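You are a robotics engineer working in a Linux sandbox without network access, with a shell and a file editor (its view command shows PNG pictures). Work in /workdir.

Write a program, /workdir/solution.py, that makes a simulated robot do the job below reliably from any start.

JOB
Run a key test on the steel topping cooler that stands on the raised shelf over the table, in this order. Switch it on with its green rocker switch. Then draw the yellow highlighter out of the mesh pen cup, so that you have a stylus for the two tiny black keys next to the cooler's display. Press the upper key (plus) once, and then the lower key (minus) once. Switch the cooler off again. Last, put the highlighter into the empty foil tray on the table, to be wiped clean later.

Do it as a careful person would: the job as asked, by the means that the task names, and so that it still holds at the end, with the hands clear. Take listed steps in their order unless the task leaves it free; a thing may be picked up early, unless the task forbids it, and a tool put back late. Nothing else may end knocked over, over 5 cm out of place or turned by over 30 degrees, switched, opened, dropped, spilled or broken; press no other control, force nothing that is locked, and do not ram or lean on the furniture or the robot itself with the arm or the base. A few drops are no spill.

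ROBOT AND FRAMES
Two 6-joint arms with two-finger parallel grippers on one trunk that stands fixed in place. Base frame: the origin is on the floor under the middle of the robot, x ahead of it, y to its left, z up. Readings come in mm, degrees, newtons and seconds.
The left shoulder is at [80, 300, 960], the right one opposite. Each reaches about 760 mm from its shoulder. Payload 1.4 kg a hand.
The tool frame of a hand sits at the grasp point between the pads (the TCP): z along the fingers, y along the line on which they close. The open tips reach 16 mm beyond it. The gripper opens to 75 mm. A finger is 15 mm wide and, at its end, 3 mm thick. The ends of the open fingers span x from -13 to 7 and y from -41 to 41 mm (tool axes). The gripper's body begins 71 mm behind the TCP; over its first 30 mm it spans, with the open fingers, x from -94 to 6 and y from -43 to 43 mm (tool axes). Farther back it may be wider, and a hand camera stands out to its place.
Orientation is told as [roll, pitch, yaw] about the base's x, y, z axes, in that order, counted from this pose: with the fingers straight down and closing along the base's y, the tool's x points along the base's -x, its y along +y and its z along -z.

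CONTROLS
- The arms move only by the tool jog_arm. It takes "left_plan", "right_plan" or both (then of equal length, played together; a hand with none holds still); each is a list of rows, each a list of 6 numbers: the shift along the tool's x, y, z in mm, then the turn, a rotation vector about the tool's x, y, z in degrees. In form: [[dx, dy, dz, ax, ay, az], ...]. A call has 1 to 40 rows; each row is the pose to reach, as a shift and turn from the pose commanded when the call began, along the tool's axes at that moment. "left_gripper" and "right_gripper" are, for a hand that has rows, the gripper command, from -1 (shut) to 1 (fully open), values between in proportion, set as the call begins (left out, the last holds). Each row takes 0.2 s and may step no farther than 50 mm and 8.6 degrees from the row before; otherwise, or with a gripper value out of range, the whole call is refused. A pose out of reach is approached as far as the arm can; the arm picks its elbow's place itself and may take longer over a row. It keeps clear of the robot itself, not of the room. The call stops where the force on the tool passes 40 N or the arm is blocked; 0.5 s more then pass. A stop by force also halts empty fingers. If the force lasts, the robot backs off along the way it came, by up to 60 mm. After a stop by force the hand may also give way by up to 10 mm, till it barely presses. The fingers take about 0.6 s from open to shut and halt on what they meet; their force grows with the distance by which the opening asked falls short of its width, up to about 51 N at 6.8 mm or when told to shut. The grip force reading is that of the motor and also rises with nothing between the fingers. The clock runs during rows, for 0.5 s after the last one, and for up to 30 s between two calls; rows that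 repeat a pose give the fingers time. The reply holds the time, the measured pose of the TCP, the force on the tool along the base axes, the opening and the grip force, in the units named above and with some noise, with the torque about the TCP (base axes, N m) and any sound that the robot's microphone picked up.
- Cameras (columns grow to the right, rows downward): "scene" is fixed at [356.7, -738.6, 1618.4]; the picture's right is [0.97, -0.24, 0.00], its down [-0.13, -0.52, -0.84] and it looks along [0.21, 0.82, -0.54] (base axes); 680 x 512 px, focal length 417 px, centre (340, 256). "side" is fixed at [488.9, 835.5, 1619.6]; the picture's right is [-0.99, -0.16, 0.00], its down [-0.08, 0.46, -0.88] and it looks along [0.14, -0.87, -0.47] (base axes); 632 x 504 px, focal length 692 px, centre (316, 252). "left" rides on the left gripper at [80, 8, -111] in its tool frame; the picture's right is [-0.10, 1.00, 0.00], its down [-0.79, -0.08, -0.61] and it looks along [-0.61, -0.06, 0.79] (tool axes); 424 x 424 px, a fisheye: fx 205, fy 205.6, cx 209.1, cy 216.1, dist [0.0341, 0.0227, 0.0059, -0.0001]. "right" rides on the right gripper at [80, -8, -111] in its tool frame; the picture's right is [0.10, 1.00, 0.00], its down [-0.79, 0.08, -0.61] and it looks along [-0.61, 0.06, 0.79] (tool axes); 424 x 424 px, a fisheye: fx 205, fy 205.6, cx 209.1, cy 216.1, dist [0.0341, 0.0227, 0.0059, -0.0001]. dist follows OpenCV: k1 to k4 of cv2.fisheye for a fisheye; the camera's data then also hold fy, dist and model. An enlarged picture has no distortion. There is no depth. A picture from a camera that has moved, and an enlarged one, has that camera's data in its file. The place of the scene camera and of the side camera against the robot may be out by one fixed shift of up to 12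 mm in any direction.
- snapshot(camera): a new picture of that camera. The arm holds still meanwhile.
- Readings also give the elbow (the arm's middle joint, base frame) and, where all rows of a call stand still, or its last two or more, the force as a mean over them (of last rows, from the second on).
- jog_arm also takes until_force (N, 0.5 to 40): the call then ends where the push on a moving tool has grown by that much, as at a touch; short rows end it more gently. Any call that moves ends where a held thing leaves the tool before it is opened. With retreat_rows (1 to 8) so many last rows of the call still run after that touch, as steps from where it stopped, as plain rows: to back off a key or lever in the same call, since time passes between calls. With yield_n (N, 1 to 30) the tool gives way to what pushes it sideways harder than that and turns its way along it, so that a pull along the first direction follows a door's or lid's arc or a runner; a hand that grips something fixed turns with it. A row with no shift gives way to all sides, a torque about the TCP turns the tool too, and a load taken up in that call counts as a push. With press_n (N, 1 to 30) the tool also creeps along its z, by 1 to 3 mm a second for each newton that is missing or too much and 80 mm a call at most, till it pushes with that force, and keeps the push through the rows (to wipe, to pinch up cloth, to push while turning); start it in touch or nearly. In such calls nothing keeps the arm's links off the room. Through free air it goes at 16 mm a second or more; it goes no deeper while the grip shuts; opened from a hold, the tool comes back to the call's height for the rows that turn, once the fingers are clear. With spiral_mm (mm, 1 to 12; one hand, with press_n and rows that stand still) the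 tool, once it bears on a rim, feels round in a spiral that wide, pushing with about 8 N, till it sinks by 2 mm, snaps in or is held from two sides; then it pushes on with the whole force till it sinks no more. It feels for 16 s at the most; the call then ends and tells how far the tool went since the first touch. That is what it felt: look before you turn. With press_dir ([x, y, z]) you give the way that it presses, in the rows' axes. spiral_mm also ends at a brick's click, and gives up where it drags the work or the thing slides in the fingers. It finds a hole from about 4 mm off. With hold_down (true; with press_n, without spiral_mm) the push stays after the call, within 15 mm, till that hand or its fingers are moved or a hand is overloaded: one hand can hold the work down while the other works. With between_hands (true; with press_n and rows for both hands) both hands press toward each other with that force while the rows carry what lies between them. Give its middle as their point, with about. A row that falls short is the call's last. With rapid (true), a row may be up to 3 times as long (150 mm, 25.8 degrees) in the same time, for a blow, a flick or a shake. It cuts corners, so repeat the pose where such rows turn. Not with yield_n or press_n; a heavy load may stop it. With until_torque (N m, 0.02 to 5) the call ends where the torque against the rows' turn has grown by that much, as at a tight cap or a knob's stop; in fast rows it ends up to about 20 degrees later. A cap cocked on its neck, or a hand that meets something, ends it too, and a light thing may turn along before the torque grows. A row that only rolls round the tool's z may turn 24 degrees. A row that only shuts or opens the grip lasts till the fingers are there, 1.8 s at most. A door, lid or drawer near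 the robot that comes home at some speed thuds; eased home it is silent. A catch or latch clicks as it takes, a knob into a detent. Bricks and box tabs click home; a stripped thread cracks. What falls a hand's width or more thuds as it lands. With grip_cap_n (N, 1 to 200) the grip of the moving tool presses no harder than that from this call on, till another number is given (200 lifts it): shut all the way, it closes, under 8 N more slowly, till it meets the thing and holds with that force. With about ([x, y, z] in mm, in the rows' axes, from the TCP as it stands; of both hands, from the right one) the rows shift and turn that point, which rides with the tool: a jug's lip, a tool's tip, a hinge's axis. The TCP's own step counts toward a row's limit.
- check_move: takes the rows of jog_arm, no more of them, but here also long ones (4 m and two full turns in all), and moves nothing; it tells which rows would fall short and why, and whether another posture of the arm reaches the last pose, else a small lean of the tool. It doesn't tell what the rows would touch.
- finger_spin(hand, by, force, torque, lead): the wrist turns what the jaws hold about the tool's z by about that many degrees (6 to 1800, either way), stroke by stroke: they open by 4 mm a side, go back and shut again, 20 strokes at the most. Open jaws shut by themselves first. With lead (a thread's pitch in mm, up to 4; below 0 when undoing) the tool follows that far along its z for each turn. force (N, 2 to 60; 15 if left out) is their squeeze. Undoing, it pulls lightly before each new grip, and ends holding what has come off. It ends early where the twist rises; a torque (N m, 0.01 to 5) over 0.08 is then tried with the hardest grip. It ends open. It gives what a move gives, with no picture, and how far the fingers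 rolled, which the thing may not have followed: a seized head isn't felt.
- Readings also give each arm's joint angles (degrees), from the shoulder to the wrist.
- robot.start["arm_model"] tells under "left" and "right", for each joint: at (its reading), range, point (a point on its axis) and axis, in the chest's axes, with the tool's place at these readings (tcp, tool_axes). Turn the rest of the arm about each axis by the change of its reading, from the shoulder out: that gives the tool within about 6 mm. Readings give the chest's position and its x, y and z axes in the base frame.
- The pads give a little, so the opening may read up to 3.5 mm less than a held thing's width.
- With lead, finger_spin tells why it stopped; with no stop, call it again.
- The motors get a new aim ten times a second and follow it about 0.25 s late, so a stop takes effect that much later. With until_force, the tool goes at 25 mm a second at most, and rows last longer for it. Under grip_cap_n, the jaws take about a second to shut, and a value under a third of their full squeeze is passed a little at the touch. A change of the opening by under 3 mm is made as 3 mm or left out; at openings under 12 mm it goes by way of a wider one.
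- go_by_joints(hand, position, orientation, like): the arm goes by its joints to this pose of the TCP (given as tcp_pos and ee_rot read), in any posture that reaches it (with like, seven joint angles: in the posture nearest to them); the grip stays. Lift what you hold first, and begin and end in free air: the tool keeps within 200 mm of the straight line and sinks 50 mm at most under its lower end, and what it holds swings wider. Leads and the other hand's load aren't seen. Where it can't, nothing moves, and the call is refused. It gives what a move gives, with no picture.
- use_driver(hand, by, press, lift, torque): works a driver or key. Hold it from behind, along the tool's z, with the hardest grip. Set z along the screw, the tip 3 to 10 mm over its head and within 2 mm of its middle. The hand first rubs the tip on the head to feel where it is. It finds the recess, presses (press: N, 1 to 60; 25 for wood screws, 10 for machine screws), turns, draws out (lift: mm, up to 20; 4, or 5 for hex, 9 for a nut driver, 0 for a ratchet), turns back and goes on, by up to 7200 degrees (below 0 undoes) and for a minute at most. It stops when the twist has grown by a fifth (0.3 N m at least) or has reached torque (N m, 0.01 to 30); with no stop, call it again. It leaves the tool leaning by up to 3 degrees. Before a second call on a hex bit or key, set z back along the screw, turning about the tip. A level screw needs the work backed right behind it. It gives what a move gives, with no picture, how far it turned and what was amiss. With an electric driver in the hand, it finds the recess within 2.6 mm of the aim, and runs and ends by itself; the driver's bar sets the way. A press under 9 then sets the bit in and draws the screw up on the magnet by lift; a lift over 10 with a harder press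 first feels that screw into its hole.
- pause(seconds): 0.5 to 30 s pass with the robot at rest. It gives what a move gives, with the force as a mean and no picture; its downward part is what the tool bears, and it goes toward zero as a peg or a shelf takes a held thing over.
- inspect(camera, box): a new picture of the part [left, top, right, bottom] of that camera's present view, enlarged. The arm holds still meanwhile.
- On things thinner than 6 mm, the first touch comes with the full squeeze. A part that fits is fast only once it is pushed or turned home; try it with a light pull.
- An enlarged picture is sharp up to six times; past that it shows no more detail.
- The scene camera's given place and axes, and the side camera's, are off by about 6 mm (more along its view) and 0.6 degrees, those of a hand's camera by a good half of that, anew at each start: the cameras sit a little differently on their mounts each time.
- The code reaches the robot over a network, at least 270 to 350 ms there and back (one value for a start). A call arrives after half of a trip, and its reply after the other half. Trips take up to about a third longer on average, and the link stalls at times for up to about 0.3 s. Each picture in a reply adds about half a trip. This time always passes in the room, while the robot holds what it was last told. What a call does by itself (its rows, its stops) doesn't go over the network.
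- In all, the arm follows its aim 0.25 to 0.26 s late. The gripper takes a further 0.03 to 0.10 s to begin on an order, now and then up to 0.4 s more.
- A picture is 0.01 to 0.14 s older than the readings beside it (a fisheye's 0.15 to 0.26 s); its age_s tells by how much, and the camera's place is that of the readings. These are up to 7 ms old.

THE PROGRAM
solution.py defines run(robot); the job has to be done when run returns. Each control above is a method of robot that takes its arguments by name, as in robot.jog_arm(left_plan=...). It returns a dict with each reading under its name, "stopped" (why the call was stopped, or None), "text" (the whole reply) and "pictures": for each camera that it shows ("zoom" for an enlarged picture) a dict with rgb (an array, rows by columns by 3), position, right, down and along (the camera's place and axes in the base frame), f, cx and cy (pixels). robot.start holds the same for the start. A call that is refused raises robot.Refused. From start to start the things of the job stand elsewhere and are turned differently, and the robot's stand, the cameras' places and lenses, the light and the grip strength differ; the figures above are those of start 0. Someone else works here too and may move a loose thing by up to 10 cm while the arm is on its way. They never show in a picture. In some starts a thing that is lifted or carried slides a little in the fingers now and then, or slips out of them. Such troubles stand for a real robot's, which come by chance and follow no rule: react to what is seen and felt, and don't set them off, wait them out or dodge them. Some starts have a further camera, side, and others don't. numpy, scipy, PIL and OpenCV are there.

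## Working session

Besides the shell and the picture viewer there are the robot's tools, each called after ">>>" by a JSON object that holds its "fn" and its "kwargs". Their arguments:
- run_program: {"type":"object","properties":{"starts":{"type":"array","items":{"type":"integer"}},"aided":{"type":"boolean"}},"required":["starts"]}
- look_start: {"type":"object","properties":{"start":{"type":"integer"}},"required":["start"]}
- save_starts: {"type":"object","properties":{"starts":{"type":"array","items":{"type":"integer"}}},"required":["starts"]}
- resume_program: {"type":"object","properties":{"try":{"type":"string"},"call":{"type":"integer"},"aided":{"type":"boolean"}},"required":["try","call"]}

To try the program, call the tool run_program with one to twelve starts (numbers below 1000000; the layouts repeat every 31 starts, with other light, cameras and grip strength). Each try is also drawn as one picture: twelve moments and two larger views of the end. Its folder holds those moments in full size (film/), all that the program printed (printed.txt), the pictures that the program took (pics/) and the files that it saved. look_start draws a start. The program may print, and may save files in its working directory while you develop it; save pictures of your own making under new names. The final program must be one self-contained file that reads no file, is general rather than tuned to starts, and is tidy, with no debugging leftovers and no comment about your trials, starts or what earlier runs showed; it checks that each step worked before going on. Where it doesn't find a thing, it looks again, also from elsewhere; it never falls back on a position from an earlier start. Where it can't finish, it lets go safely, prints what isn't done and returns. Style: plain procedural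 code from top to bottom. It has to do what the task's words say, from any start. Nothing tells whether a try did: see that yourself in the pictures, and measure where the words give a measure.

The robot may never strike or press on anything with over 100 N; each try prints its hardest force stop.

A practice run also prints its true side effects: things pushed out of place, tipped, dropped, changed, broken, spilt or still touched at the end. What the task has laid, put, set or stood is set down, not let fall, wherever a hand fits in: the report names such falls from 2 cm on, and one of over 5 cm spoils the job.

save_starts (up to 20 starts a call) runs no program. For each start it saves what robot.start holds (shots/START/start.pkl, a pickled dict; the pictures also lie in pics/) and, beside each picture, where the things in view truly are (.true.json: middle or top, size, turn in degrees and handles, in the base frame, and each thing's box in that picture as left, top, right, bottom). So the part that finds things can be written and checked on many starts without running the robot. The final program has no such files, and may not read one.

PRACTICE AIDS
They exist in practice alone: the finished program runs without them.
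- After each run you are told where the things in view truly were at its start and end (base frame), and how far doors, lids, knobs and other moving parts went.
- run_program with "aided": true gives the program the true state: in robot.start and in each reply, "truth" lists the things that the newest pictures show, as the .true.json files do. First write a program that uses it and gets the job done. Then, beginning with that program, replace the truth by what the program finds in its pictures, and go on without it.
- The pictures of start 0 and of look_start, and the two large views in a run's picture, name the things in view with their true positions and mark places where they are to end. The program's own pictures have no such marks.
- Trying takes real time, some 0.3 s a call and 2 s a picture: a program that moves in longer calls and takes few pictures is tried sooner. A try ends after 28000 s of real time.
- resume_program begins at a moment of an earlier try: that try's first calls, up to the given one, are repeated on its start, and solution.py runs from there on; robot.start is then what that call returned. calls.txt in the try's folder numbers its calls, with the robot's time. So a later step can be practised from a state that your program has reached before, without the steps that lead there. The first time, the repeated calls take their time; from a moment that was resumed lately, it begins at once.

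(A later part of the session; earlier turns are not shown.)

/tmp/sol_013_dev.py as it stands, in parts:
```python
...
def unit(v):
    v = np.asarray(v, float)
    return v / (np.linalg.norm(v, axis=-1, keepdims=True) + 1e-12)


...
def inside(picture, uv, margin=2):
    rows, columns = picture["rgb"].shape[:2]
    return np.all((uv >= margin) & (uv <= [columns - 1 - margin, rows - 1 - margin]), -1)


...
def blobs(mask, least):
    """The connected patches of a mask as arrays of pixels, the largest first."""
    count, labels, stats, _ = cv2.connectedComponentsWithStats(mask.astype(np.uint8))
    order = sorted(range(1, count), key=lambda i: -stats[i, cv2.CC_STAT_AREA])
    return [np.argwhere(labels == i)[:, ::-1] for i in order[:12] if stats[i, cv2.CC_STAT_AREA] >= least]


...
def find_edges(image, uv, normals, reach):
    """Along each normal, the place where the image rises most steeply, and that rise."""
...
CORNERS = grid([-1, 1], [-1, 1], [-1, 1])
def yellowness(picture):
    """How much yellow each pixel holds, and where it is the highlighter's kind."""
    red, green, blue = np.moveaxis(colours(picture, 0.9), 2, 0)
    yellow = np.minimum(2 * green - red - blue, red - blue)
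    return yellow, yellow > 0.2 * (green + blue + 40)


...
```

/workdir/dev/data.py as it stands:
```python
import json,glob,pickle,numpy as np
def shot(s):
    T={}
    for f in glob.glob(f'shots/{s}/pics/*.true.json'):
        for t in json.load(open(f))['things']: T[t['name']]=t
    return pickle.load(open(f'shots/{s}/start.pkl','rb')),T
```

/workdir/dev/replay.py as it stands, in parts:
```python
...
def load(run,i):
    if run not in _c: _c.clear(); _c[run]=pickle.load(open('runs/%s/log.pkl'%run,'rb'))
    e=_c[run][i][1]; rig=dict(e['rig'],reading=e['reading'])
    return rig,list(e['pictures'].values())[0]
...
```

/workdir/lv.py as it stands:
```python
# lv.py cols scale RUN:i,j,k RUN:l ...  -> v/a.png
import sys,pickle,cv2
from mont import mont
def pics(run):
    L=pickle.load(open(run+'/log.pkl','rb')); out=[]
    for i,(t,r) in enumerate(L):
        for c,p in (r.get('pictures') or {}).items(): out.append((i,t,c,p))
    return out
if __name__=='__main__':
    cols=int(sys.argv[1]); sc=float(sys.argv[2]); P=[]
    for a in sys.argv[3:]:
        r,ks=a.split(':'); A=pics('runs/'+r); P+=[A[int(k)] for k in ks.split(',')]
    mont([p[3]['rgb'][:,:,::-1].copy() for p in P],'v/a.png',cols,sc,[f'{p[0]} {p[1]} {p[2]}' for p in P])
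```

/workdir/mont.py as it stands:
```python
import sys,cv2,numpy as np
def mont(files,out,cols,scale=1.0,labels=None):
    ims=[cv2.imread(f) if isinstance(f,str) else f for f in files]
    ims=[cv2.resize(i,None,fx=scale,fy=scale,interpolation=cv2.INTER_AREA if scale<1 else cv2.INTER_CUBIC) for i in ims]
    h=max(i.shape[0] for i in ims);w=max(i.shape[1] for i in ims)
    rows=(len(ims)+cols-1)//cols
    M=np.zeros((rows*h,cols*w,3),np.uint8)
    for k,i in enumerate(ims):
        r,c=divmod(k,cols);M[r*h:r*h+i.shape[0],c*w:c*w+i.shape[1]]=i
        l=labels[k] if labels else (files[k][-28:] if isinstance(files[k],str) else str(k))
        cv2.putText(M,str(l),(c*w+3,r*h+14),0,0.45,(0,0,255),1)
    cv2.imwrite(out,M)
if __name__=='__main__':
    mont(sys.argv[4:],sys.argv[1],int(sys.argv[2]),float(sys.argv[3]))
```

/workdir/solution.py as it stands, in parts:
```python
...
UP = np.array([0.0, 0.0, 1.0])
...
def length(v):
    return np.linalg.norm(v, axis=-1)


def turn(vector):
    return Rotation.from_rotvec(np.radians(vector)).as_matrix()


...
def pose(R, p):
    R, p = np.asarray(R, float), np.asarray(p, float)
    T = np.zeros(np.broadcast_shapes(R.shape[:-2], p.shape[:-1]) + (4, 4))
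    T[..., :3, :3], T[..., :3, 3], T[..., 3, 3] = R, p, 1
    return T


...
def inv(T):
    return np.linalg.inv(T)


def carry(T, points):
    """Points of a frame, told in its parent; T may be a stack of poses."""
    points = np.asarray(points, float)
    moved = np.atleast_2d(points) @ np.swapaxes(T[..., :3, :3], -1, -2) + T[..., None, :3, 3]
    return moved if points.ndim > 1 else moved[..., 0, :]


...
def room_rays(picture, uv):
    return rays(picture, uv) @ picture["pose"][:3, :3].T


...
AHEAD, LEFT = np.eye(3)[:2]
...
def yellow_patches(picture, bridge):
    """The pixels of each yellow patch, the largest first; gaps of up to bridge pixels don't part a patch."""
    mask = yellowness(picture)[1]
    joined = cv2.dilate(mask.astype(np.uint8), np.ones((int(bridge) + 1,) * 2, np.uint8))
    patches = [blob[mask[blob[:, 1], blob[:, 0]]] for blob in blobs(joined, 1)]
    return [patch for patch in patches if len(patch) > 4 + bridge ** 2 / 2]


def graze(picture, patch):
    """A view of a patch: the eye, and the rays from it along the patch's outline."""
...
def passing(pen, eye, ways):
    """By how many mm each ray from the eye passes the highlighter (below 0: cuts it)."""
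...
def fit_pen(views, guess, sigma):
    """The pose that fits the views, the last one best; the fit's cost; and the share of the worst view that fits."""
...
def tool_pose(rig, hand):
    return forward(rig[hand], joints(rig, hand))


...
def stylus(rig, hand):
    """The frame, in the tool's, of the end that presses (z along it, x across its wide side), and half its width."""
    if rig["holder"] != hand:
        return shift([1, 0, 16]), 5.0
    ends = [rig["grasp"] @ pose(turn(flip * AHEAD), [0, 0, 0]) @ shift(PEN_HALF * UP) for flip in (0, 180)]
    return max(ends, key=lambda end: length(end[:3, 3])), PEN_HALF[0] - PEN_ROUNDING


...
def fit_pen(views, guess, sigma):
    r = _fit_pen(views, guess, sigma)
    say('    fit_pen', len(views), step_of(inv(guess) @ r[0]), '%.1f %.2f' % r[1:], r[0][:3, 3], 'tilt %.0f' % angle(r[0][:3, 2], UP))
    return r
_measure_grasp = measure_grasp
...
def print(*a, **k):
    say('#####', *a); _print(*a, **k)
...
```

View /workdir/v/a.png

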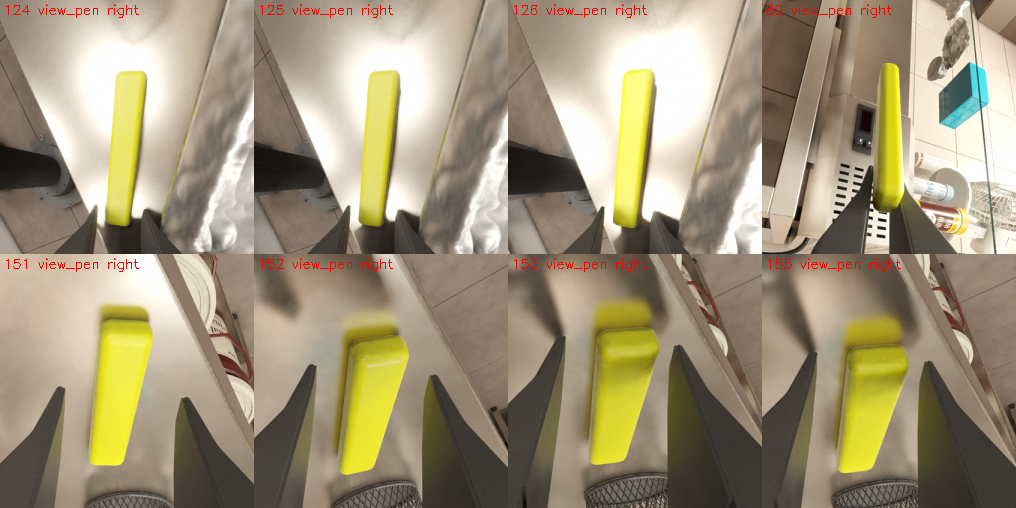

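```bash
cd /workdir && cat > t30.py <<'E'
from dev.replay import *
import solution as S
rig,p=load('014_start70',89)
eye=p['pose'][:3,3]
ps=yellow_patches(p,12); v=graze(p,ps[0])
T=tool_pose(rig,'right'); g=rig['grasp']; print(g.round(2))
for a in range(-90,91,15):
    guess=T@pose(turn(a*LEFT),0*UP)@g
    pen,c,sh=fit_pen([v],guess,[5,.4,5,.4,8,.4]); G=inv(T)@pen
    print(a,'%.1f %.2f'%(c,sh),G[:3,3],carry(G,[0,0,59]),carry(G,[0,0,-59]))
E
python3 t30.py; python3 lv.py 4 0.6 014_start70:86,87,88,89; grep -n "" runs/014_start70/calls.txt | sed -n 175,200p | cut -c1-160
```

```text
[[ 0.9  0.   0.4 19.7]
 [-0.   1.  -0.   1.5]
 [-0.4  0.   0.9 43.4]
 [ 0.   0.   0.   1. ]]
-90 105.1 0.25 [-5.8  2.  19.5] [-64.6   2.3  23.3] [53.1  1.8 15.6]
-75 108.4 0.25 [ 2.6  2.3 31.6] [-53.8   3.   48.9] [59.   1.5 14.3]
-60 105.4 0.19 [-7.   2.2 32.4] [-59.6   2.5  59.1] [45.6  1.8  5.7]
-45 106.9 0.21 [-4.2  2.2 32.3] [-57.7   2.7  57.1] [49.3  1.7  7.5]
-30 46.9 0.69 [23.2  2.6 38.5] [44.5  2.1 93.5] [  2.    3.1 -16.6]
-15 31.9 0.65 [23.6  2.5 37.9] [44.6  2.1 93.1] [  2.7   2.9 -17.2]
0 25.7 0.64 [24.1  2.4 37.3] [44.7  2.  92.6] [  3.4   2.8 -18. ]
15 28.4 0.65 [24.6  2.2 36.4] [44.8  1.9 91.8] [  4.5   2.5 -19.1]
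30 40.0 0.64 [25.2  2.1 35.5] [44.9  1.9 91.1] [  5.5   2.3 -20.1]
45 59.8 0.62 [26.2  1.8 34. ] [44.9  1.8 90. ] [  7.4   1.8 -21.9]
60 57.1 0.45 [49.1  1.3  9.6] [106.2   0.5  24.7] [-7.9  2.1 -5.4]
75 64.1 0.38 [50.1  1.1 -2.6] [109.    0.3  -4.6] [-8.9  2.  -0.7]
90 71.2 0.32 [ 49.1   1.  -16.4] [105.5   0.2 -33.6] [-7.4  1.9  0.7]
175:175 257.4 s inspect
176:176 259.0 s jog_arm
177:177 259.3 s inspect
178:178 261.3 s jog_arm
179:179 263.1 s jog_arm
180:180 265.5 s jog_arm
181:181 269.9 s jog_arm
182:182 270.2 s inspect
183:183 274.1 s jog_arm
184:184 275.1 s go_by_joints
185:185 277.9 s jog_arm
186:186 278.2 s snapshot
187:187 281.6 s inspect
188:188 285.2 s jog_arm
189:189 285.5 s inspect
190:190 286.1 s inspect
191:191 289.3 s jog_arm
192:192 289.6 s snapshot
193:193 290.1 s inspect
194:194 292.0 s jog_arm
195:195 296.2 s jog_arm
196:196 296.6 s inspect
197:197 300.3 s jog_arm
198:198 300.6 s inspect
199:199 306.5 s jog_arm
200:200 306.8 s snapshot
```

View /workdir/v/a.png

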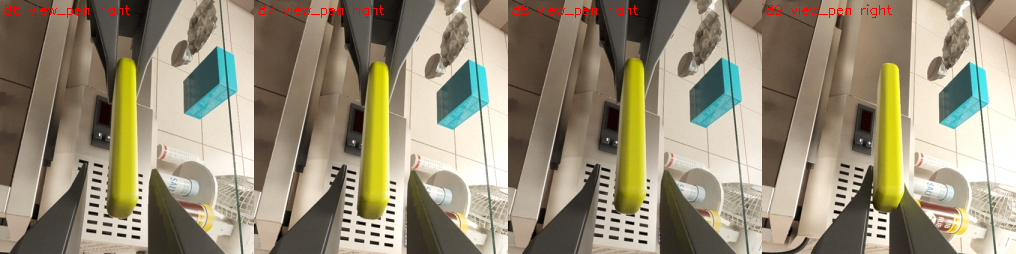

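```bash
cd /workdir && cat > t31.py <<'E'
import glob,re,collections,numpy as np
D=collections.defaultdict(list)
for f in sorted(glob.glob('runs/01[1-4]_*/trace.txt')):
    L=open(f).read().split('\n'); run=f.split('/')[1]
    for i,l in enumerate(L):
        m=re.match(r'  pic (\d+) (\w+) view_pen<(\w+)<(\w+)',l)
        if m and L[i+1].startswith('    fit_pen'):
            j=i+1; sh=[]
            while L[j].startswith('    fit_pen'):
                sh.append(float(re.search(r'\] [\d.]+ ([\d.]+) \[',L[j]).group(1))); j+=1
            D[m.group(3)+'<'+m.group(4)].append((max(sh),run,int(m.group(1))))
for k,v in D.items():
    v.sort(); print(k,len(v),np.percentile([x[0] for x in v],[0,10,25,50]).round(2)); print('   ',[(a,b[:3]+b[9:],c) for a,b,c in v[:8]])
import pickle; pickle.dump(D,open('v/D.pkl','wb'))
E
python3 t31.py
```

```text
pick_up<take_stylus 24 [0.71 0.81 0.83 0.86]
    [(0.71, '01235', 31), (0.75, '01470', 45), (0.81, '0110', 40), (0.81, '01441', 27), (0.82, '01390', 27), (0.83, '01342', 74), (0.83, '01464', 27), (0.84, '01465', 42)]
close_on_pen<pick_up 112 [0.48 0.58 0.73 0.81]
    [(0.48, '01470', 155), (0.49, '01263', 171), (0.51, '01263', 172), (0.52, '01470', 153), (0.53, '01263', 137), (0.53, '01263', 138), (0.53, '01263', 139), (0.53, '01470', 126)]
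measure_grasp<pick_up 25 [0.67 0.93 0.95 0.96]
    [(0.67, '01470', 156), (0.93, '01128', 32), (0.93, '01240', 32), (0.93, '01443', 47), (0.94, '0110', 44), (0.94, '01464', 33), (0.95, '01259', 33), (0.95, '01345', 35)]
measure_grasp<press 182 [0.56 0.76 0.84 0.92]
    [(0.56, '01464', 45), (0.57, '01464', 34), (0.57, '01464', 39), (0.59, '01464', 36), (0.61, '01128', 73), (0.64, '01464', 60), (0.68, '01464', 84), (0.69, '01240', 78)]
measure_grasp<hand_over 30 [0.5  0.91 0.93 0.96]
    [(0.5, '01470', 89), (0.86, '01342', 158), (0.87, '01342', 152), (0.91, '01342', 85), (0.92, '01240', 98), (0.92, '01443', 48), (0.93, '0110', 100), (0.93, '01128', 92)]
close_on_pen<hand_over 60 [0.79 0.91 0.95 0.97]
    [(0.79, '01259', 88), (0.9, '01259', 87), (0.9, '01446', 90), (0.9, '01470', 84), (0.91, '01128', 89), (0.91, '01259', 85), (0.91, '01259', 86), (0.91, '01470', 87)]
measure_grasp<put_in_tray 40 [0.62 0.92 0.94 0.95]
    [(0.62, '01470', 158), (0.92, '01128', 120), (0.92, '0114', 78), (0.92, '0114', 98), (0.92, '01342', 160), (0.93, '0114', 88), (0.93, '01356', 85), (0.93, '01443', 101)]
pick_up<put_in_tray 12 [0.44 0.47 0.56 0.6 ]
    [(0.44, '01470', 113), (0.46, '01470', 97), (0.53, '01263', 126), (0.57, '01263', 160), (0.59, '01263', 134), (0.6, '01263', 168), (0.61, '01263', 147), (0.83, '01470', 134)]
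```

```bash
cd /workdir && cat > t32.py <<'E'
from dev.replay import *
from mont import mont
import pickle
cases=[('014_start70',i) for i in (89,96,97,104,151,153,156)]+[('014_start64',45),('011_start28',73),('012_start40',78),('012_start35',31),('012_start63',126),('012_start63',138),('014_start70',45),('012_start59',88),('014_start70',94),('014_start70',95)]
out=[]
for r,i in cases:
    rig,p=load(r,i); out.append((r,i,rig,p))
pickle.dump(out,open('v/hard.pkl','wb'))
ims=[];lab=[]
for r,i,rig,p in out[:15]:
    y=yellowness(p)[0]; 
    ims.append(p['rgb'][:,:,::-1].copy()); lab.append(f'{r} {i}')
    ims.append(cv2.applyColorMap(np.clip(y*1.5,0,255).astype(np.uint8),cv2.COLORMAP_JET)); lab.append('')
mont(ims,'v/a.png',6,0.62,lab)
E
python3 t32.py
```

```text
(no output)
```

View /workdir/v/a.png

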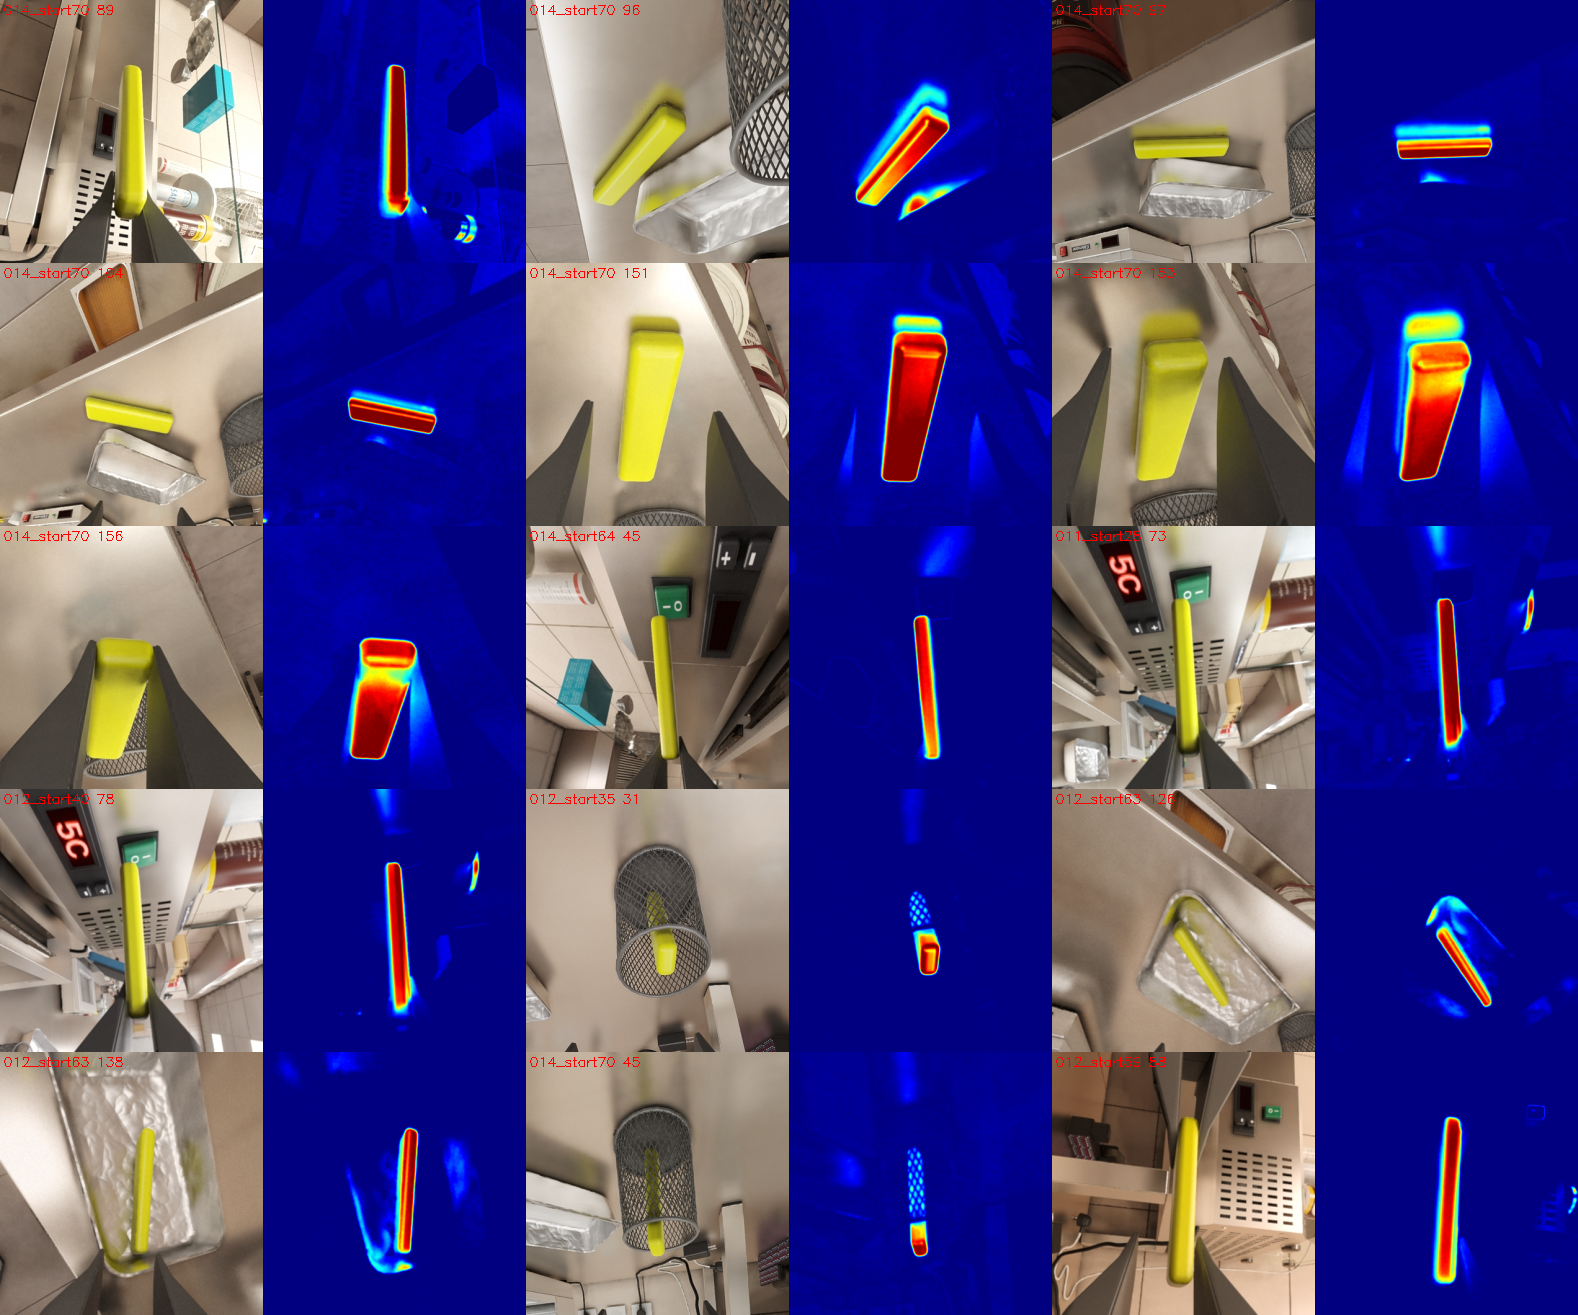

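```bash
cd /workdir; for f in runs/01[1-4]_*/trace.txt; do echo -n "$f: "; grep -o "slant [-0-9.]*" $f | awk '{printf "%.0f ", $2}'; echo; done; cat dev/fake.py; cat t18.py t18.sh
```

```text
runs/011_start0/trace.txt: -139 -137 -138 -138 -138 -140 -139 -137 -138 -139 -138 -137 20 19 19 19 19 19 19 19 19 
runs/011_start1/trace.txt: -155 -160 -159 -158 -158 -158 -158 -158 
runs/011_start28/trace.txt: -142 -146 -147 -142 -142 -142 -142 -145 -145 -140 25 27 26 27 26 
runs/011_start4/trace.txt: -153 -158 -159 -159 -158 -158 -158 -157 -153 -157 -157 -157 -157 -157 -157 
runs/012_start35/trace.txt: -154 -160 -160 -159 -160 -160 -159 -154 
runs/012_start40/trace.txt: -140 -144 -142 -139 -140 -140 -141 -144 -144 -143 -137 19 19 
runs/012_start59/trace.txt: -141 -144 -144 -141 -142 -141 -142 -144 -144 -140 36 36 
runs/012_start63/trace.txt: -155 -156 -156 -156 -157 -158 -158 -158 -157 -156 -156 -155 
runs/013_start42/trace.txt: -147 -149 25 26 26 26 25 25 25 26 26 26 23 -166 -162 
runs/013_start45/trace.txt: -155 -160 -159 -159 -159 -160 -159 -155 
runs/013_start52/trace.txt: -155 -159 -159 -160 -161 -159 -158 -155 
runs/013_start54/trace.txt: -134 -135 -136 -136 -135 -136 -136 -135 -134 18 20 
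runs/013_start56/trace.txt: -154 -157 -156 -157 -157 -156 -156 -153 
runs/013_start90/trace.txt: -141 -144 -144 -140 -141 -142 -141 -141 -141 -140 -140 -141 -142 19 20 
runs/014_start41/trace.txt: -140 -141 -141 -141 -141 -142 -142 -143 -142 -141 -143 -143 23 24 
runs/014_start43/trace.txt: -144 -146 21 23 23 24 23 25 24 26 -142 -144 
runs/014_start46/trace.txt: -143 -140 -141 -140 -141 -140 -140 -140 24 25 
runs/014_start47/trace.txt: -155 -160 -158 -160 -160 -160 -159 -155 
runs/014_start64/trace.txt: -129 -127 -126 -126 -126 -125 -132 -132 -126 -126 -124 -123 -125 19 19 
runs/014_start65/trace.txt: -150 -154 -154 -154 -154 -153 -153 -150 
runs/014_start67/trace.txt: -140 -138 -138 -139 -139 -137 -139 -138 24 25 
runs/014_start68/trace.txt: -149 -154 -154 -154 -154 -155 -154 -154 -154 -154 -153 -152 
runs/014_start69/trace.txt: -154 -159 -159 -159 -158 -159 -158 -155 
runs/014_start70/trace.txt: -135 -136 -137 -136 -136 -136 -136 -135 9 113 114 
# kinematic stand-in for planning tests
import sys; sys.path.insert(0,'dev'); sys.path.insert(0,'.')
from data import shot
from solution import *
import solution
np.set_printoptions(suppress=True,linewidth=200,precision=1)
class R:
    class Refused(Exception): pass
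def put(rig,hand,q,w=None):
    T=forward(rig[hand],q); r=rig['reading']=dict(rig['reading'])
    r[hand+'_joint angles']=list(np.insert(q,2,0)); r[hand+'_tcp_pos']=list(T[:3,3]); r[hand+'_ee_rot']=list(Rotation.from_matrix(T[:3,:3]@FINGERS_DOWN.T).as_euler('xyz',degrees=True))
    if w is not None: r[hand+'_grip_width']=w
def world(s):
    st,t=shot(s); r=R(); r.start=st; rig=new_rig(r)
    w=t['topping cooler power switch']; yaw=np.degrees(np.arctan2(-w['axis'][0],w['axis'][1]))
    rig['panel']=pose(turn(yaw*UP),w['centre'])
    f=t['foil tray']; rig['tray']=pose(turn(f['yaw']*UP),f['centre'][:2]+[850])
    note_pen(rig,pose(turn(yaw*UP)@turn(-17*LEFT),t['highlighter']['centre']))
    for h in HANDS: put(rig,h,lookout(rig,h).astype(float))
    return rig
from dev.fake import *
import time
for s in map(int,sys.argv[1:]):
    t0=time.time()
    rig=world(s); hand=nearer_hand(rig,rig['panel']); arm=rig[hand]; P=rig['panel'][:3,:3]
    def show(T):
        if T is None: return None
        e=stylus(rig,hand)[0]; q=inverse(arm,T)[0]; a=(T@e)[:3,2]@P
        return 'q%s yaw %.0f pitch %.0f F%s'%(q.round().astype(int),np.degrees(np.arctan2(a[1],a[0])),np.degrees(np.arcsin(a[2])),stiffness(arm,q,e[:3,3])@P[:,0]@P)
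    n,_=plan_pick(rig,hand)
    put(rig,hand,lookout(rig,hand).astype(float),0)
    print(s,hand,'finger',show(plan_press(rig,hand,ROCKER_ON)))
    if n is None: print('   NO PICK'); continue
    rig.update(holder=hand,grasp=inv(GRASPS[n]),pen=None); put(rig,hand,lookout(rig,hand).astype(float),13)
    print('   slant',SLANT[n],OFFSET[n],SPIN[n],TWIST[n],show(plan_press(rig,hand,ROCKER_ON)))
    h=nearer_hand(rig,rig['tray']); TRACE.clear()
    plan_laying(rig,rig['tray'],TRAY_FLOOR)
    if h!=hand:
        rig.update(holder=h,grasp=inv(GRASPS[AWKWARD.argmin()])); put(rig,h,lookout(rig,h).astype(float),13); plan_laying(rig,rig['tray'],TRAY_FLOOR)
    print('   tray %.0f'%length(rig['tray'][:2,3]-rig[h]['foot'][:2]),TRACE[0].split()[2],TRACE[-1],'%.0fs'%(time.time()-t0))
python3 t18.py $(seq 0 15) > /tmp/a.txt & python3 t18.py $(seq 16 30) > /tmp/b.txt; wait; cat /tmp/a.txt /tmp/b.txt | awk '/finger/{printf "%s %s ", $1, $2; if ($4=="None") printf "NOFINGER "} /slant/{printf "%s %s", $2, ($6=="None"?"NOPRESS":"")} /tray|NO PICK/{print}' | tr -s ' '
```

```bash
cd /workdir && cat > t33.py <<'E'
from dev.replay import *
from mont import mont
import pickle
def bare(picture, patch, rim):
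    yellow=yellowness(picture)[0]
    mask=np.zeros(yellow.shape,bool); mask[patch[:,1],patch[:,0]]=True
    core=blobs(mask&(yellow>0.55*np.percentile(yellow[mask],90)),1)[0]
    hull=cv2.convexHull(core.astype(np.int32))
    m=np.zeros(yellow.shape,np.uint8); cv2.fillConvexPoly(m,hull,1)
    return patch[ndimage.distance_transform_edt(m==0)[patch[:,1],patch[:,0]]<=rim]
def graze2(picture, patch, reach):
    hull = cv2.convexHull((patch[:, None] + CORNERS[::2, :2] / 2).reshape(-1, 2).astype(np.float32))[:, 0]
    ring = np.r_[hull, hull[:1]] @ [1, 1j]
    along = np.r_[0, np.cumsum(np.abs(np.diff(ring)))]
    ring = np.interp(np.linspace(0, along[-1], 100, endpoint=False), along, ring)
    tangent = np.roll(ring, -1) - np.roll(ring, 1)
    uv, rise = find_edges(-yellowness(picture)[0], np.c_[ring.real, ring.imag], unit(np.c_[tangent.imag, -tangent.real]), reach)
    clear = inside(picture, uv) & (rise > 0.15 * np.percentile(rise, 80))
    return uv,clear
if __name__=='__main__':
  ims=[];lab=[]
  for (r,i,rig,p),d in zip(pickle.load(open('v/hard.pkl','rb')),[165,330,330,240,200,150,170,165,165,165,230,240,190,230,180]):
    if (r,i) in (('012_start35',31),('014_start70',45),('012_start40',78)): continue
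    sc=p['f']/d
    ps=yellow_patches(p,7*sc); patch=np.concatenate([x for x in ps if len(x)>.1*len(ps[0])])
    uv,cl=graze2(p,bare(p,patch,2*sc),np.ceil(2*sc)+1)
    im=cv2.resize(p['rgb'][:,:,::-1],None,fx=2,fy=2,interpolation=cv2.INTER_CUBIC)
    for u,c in zip(uv,cl): cv2.circle(im,tuple(np.round((u*2+.5)*8).astype(int)),12,(0,0,255) if c else (255,0,0),-1,cv2.LINE_AA,3)
    m=(uv.min(0)+uv.max(0)).astype(int); h=int(np.ptp(uv,axis=0).max())+30
    im=cv2.resize(cv2.getRectSubPix(im,(2*h,2*h),tuple(map(float,m))),(420,420),interpolation=cv2.INTER_AREA)
    ims.append(im); lab.append(f'{r} {i} {sc:.1f}')
  mont(ims,'v/a.png',4,0.9,lab)
E
python3 t33.py
```

```text
(no output)
```

View /workdir/v/a.png

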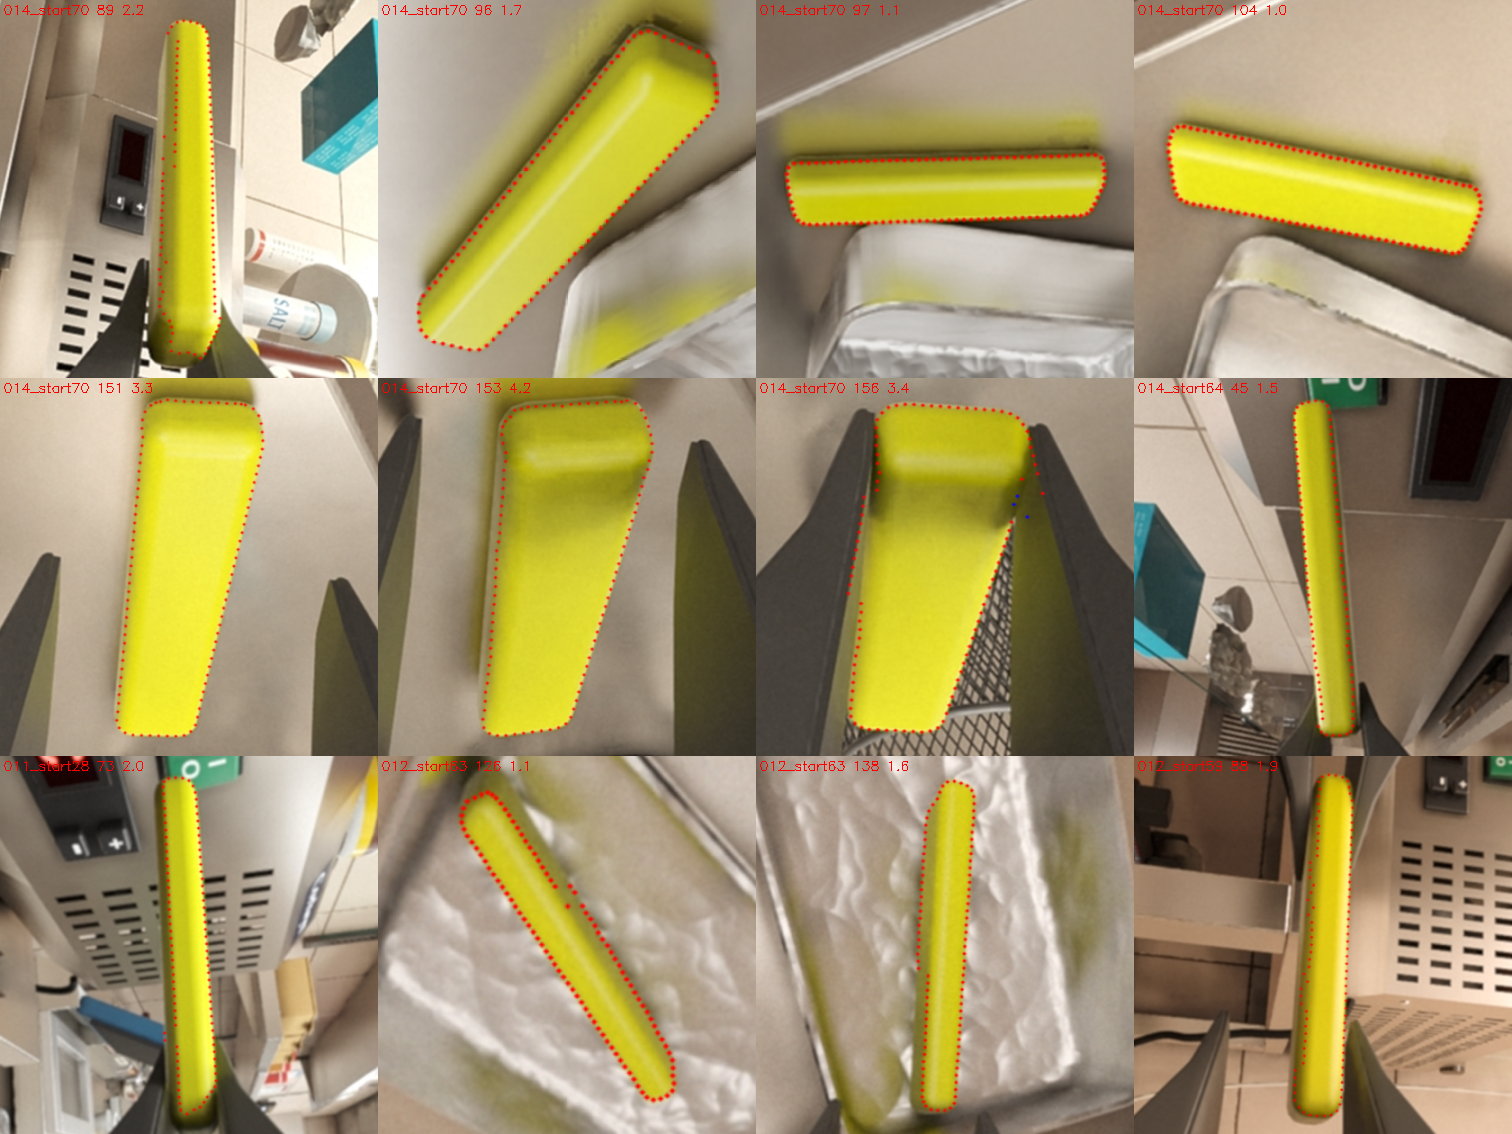

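```bash
cd /workdir && cat > t34.py <<'E'
from dev.replay import *
import solution as S, pickle, glob
D=pickle.load(open('v/D.pkl','rb'))
items=sorted((r,i) for k in D if k.startswith('measure_grasp') for _,r,i in D[k] if r[:3] in('013','014','012'))
part=int(sys.argv[1]); runs=sorted({r for r,_ in items})[part::2]
def core(picture, patch, level):
    yellow = np.zeros(picture["rgb"].shape[:2])
    yellow[patch[:, 1], patch[:, 0]] = values = yellowness(picture)[0][patch[:, 1], patch[:, 0]]
    return blobs(yellow > level * np.percentile(values, 90), 1)[0]
out={}
for r,i in items:
    if r not in runs: continue
    for level in (None,0.01,0.2,0.3,0.45):
        rig,p=load(r,i)
        def view_pen(rig,hand,guess,doubt):
            eye=p['pose'][:3,3]
            patches=[x for x in yellow_patches(p,7*p['f']/length(guess[:3,3]-eye)) if passing(guess,eye,room_rays(p,x.mean(0,keepdims=True)))[0]<doubt]
            return graze(p,np.concatenate([x for x in patches if len(x)>.1*len(patches[0])]) if level is None else core(p,patches[0],level))
        S.view_pen=view_pen; TRACE.clear()
        try: S._measure_grasp(rig)
        except Stuck: pass
        sh=float(TRACE[0].split(']')[1].split()[1]); e=stylus(rig,rig['holder'])[0]
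        out[r,i,level]=(rig['holder'],sh,e[:3,3],np.degrees(np.arctan2(e[0,2],e[2,2])))
pickle.dump(out,open('v/o%d.pkl'%part,'wb'))
E
(python3 t34.py 0 & python3 t34.py 1; wait); cat > t35.py <<'E'
import pickle,numpy as np,itertools
o={**pickle.load(open('v/o0.pkl','rb')),**pickle.load(open('v/o1.pkl','rb'))}
for level in dict.fromkeys(k[2] for k in o):
    ks=sorted(k[:2] for k in o if k[2]==level); sh=[o[k+(level,)][1] for k in ks]; dev=[]
    for _,g in itertools.groupby(ks,key=lambda k:(k[0],o[k+(level,)][0])):
        a=np.array([np.r_[o[k+(level,)][2],o[k+(level,)][3]] for k in g])
        if len(a)>4: dev+=list(a-np.median(a,0))
    print(level,np.percentile(sh,[0,2,10,25,50]).round(2),np.std(dev,0).round(2),np.abs(dev).max(0).round(1),o['014_start70',89,level])
E
python3 t35.py
```

```text
None [0.5  0.6  0.78 0.85 0.94] [0.44 0.21 2.04 1.69] [1.8 0.9 7.9 5.8] ('right', 0.5, array([45.67641553,  1.63254387, 76.23029096]), np.float64(9.385646523843649))
0.01 [0.56 0.63 0.77 0.86 0.94] [0.42 0.21 1.89 1.58] [1.8 0.9 8.3 5.8] ('right', 0.66, array([44.90121006,  1.38812754, 88.976979  ]), np.float64(17.53820593215739))
0.2 [0.53 0.57 0.75 0.88 0.92] [0.44 0.2  1.7  1.91] [2.1 0.7 8.5 5.8] ('right', 0.6, array([44.8589456 ,  1.51113819, 89.94431955]), np.float64(18.270541009335474))
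0.3 [0.53 0.58 0.68 0.78 0.91] [0.49 0.23 2.6  3.56] [ 2.5  0.8 13.7 12.1] ('right', 0.53, array([44.45576354,  2.03262664, 94.40744918]), np.float64(18.56350147384046))
0.45 [0.47 0.5  0.53 0.66 0.87] [0.48 0.25 3.61 4.21] [ 2.5  0.8 16.6 12.6] ('right', 0.47, array([44.59383373,  1.20230691, 96.83405324]), np.float64(24.99874003319421))
```

```bash
cd /workdir && python3 - <<'E'
s=open('t34.py').read()
s=s.replace("for level in (None,0.01,0.2,0.3,0.45):","for level in (1,0.6,0.35):\n        S.passing=lambda *a:(lambda g:np.where(g<0,g*level,g))(passing(*a))").replace("core(p,patches[0],level)","core(p,patches[0],0.01)")
open('t36.py','w').write(s)
E
(python3 t36.py 0 & python3 t36.py 1; wait); python3 t35.py
```

```text
1 [0.56 0.63 0.77 0.86 0.94] [0.42 0.21 1.89 1.58] [1.8 0.9 8.3 5.8] ('right', 0.66, array([44.90121006,  1.38812754, 88.976979  ]), np.float64(17.53820593215739))
0.6 [0.67 0.74 0.83 0.89 0.96] [0.4  0.22 1.76 1.52] [1.8 1.1 7.6 5.1] ('right', 0.67, array([45.16787224,  1.27833611, 88.35665761]), np.float64(17.392357256212225))
0.35 [0.74 0.85 0.9  0.94 0.98] [0.37 0.22 1.6  1.48] [1.9 1.1 6.7 6.1] ('right', 0.98, array([45.40600762,  1.08669091, 87.65027502]), np.float64(17.192073378946773))
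```

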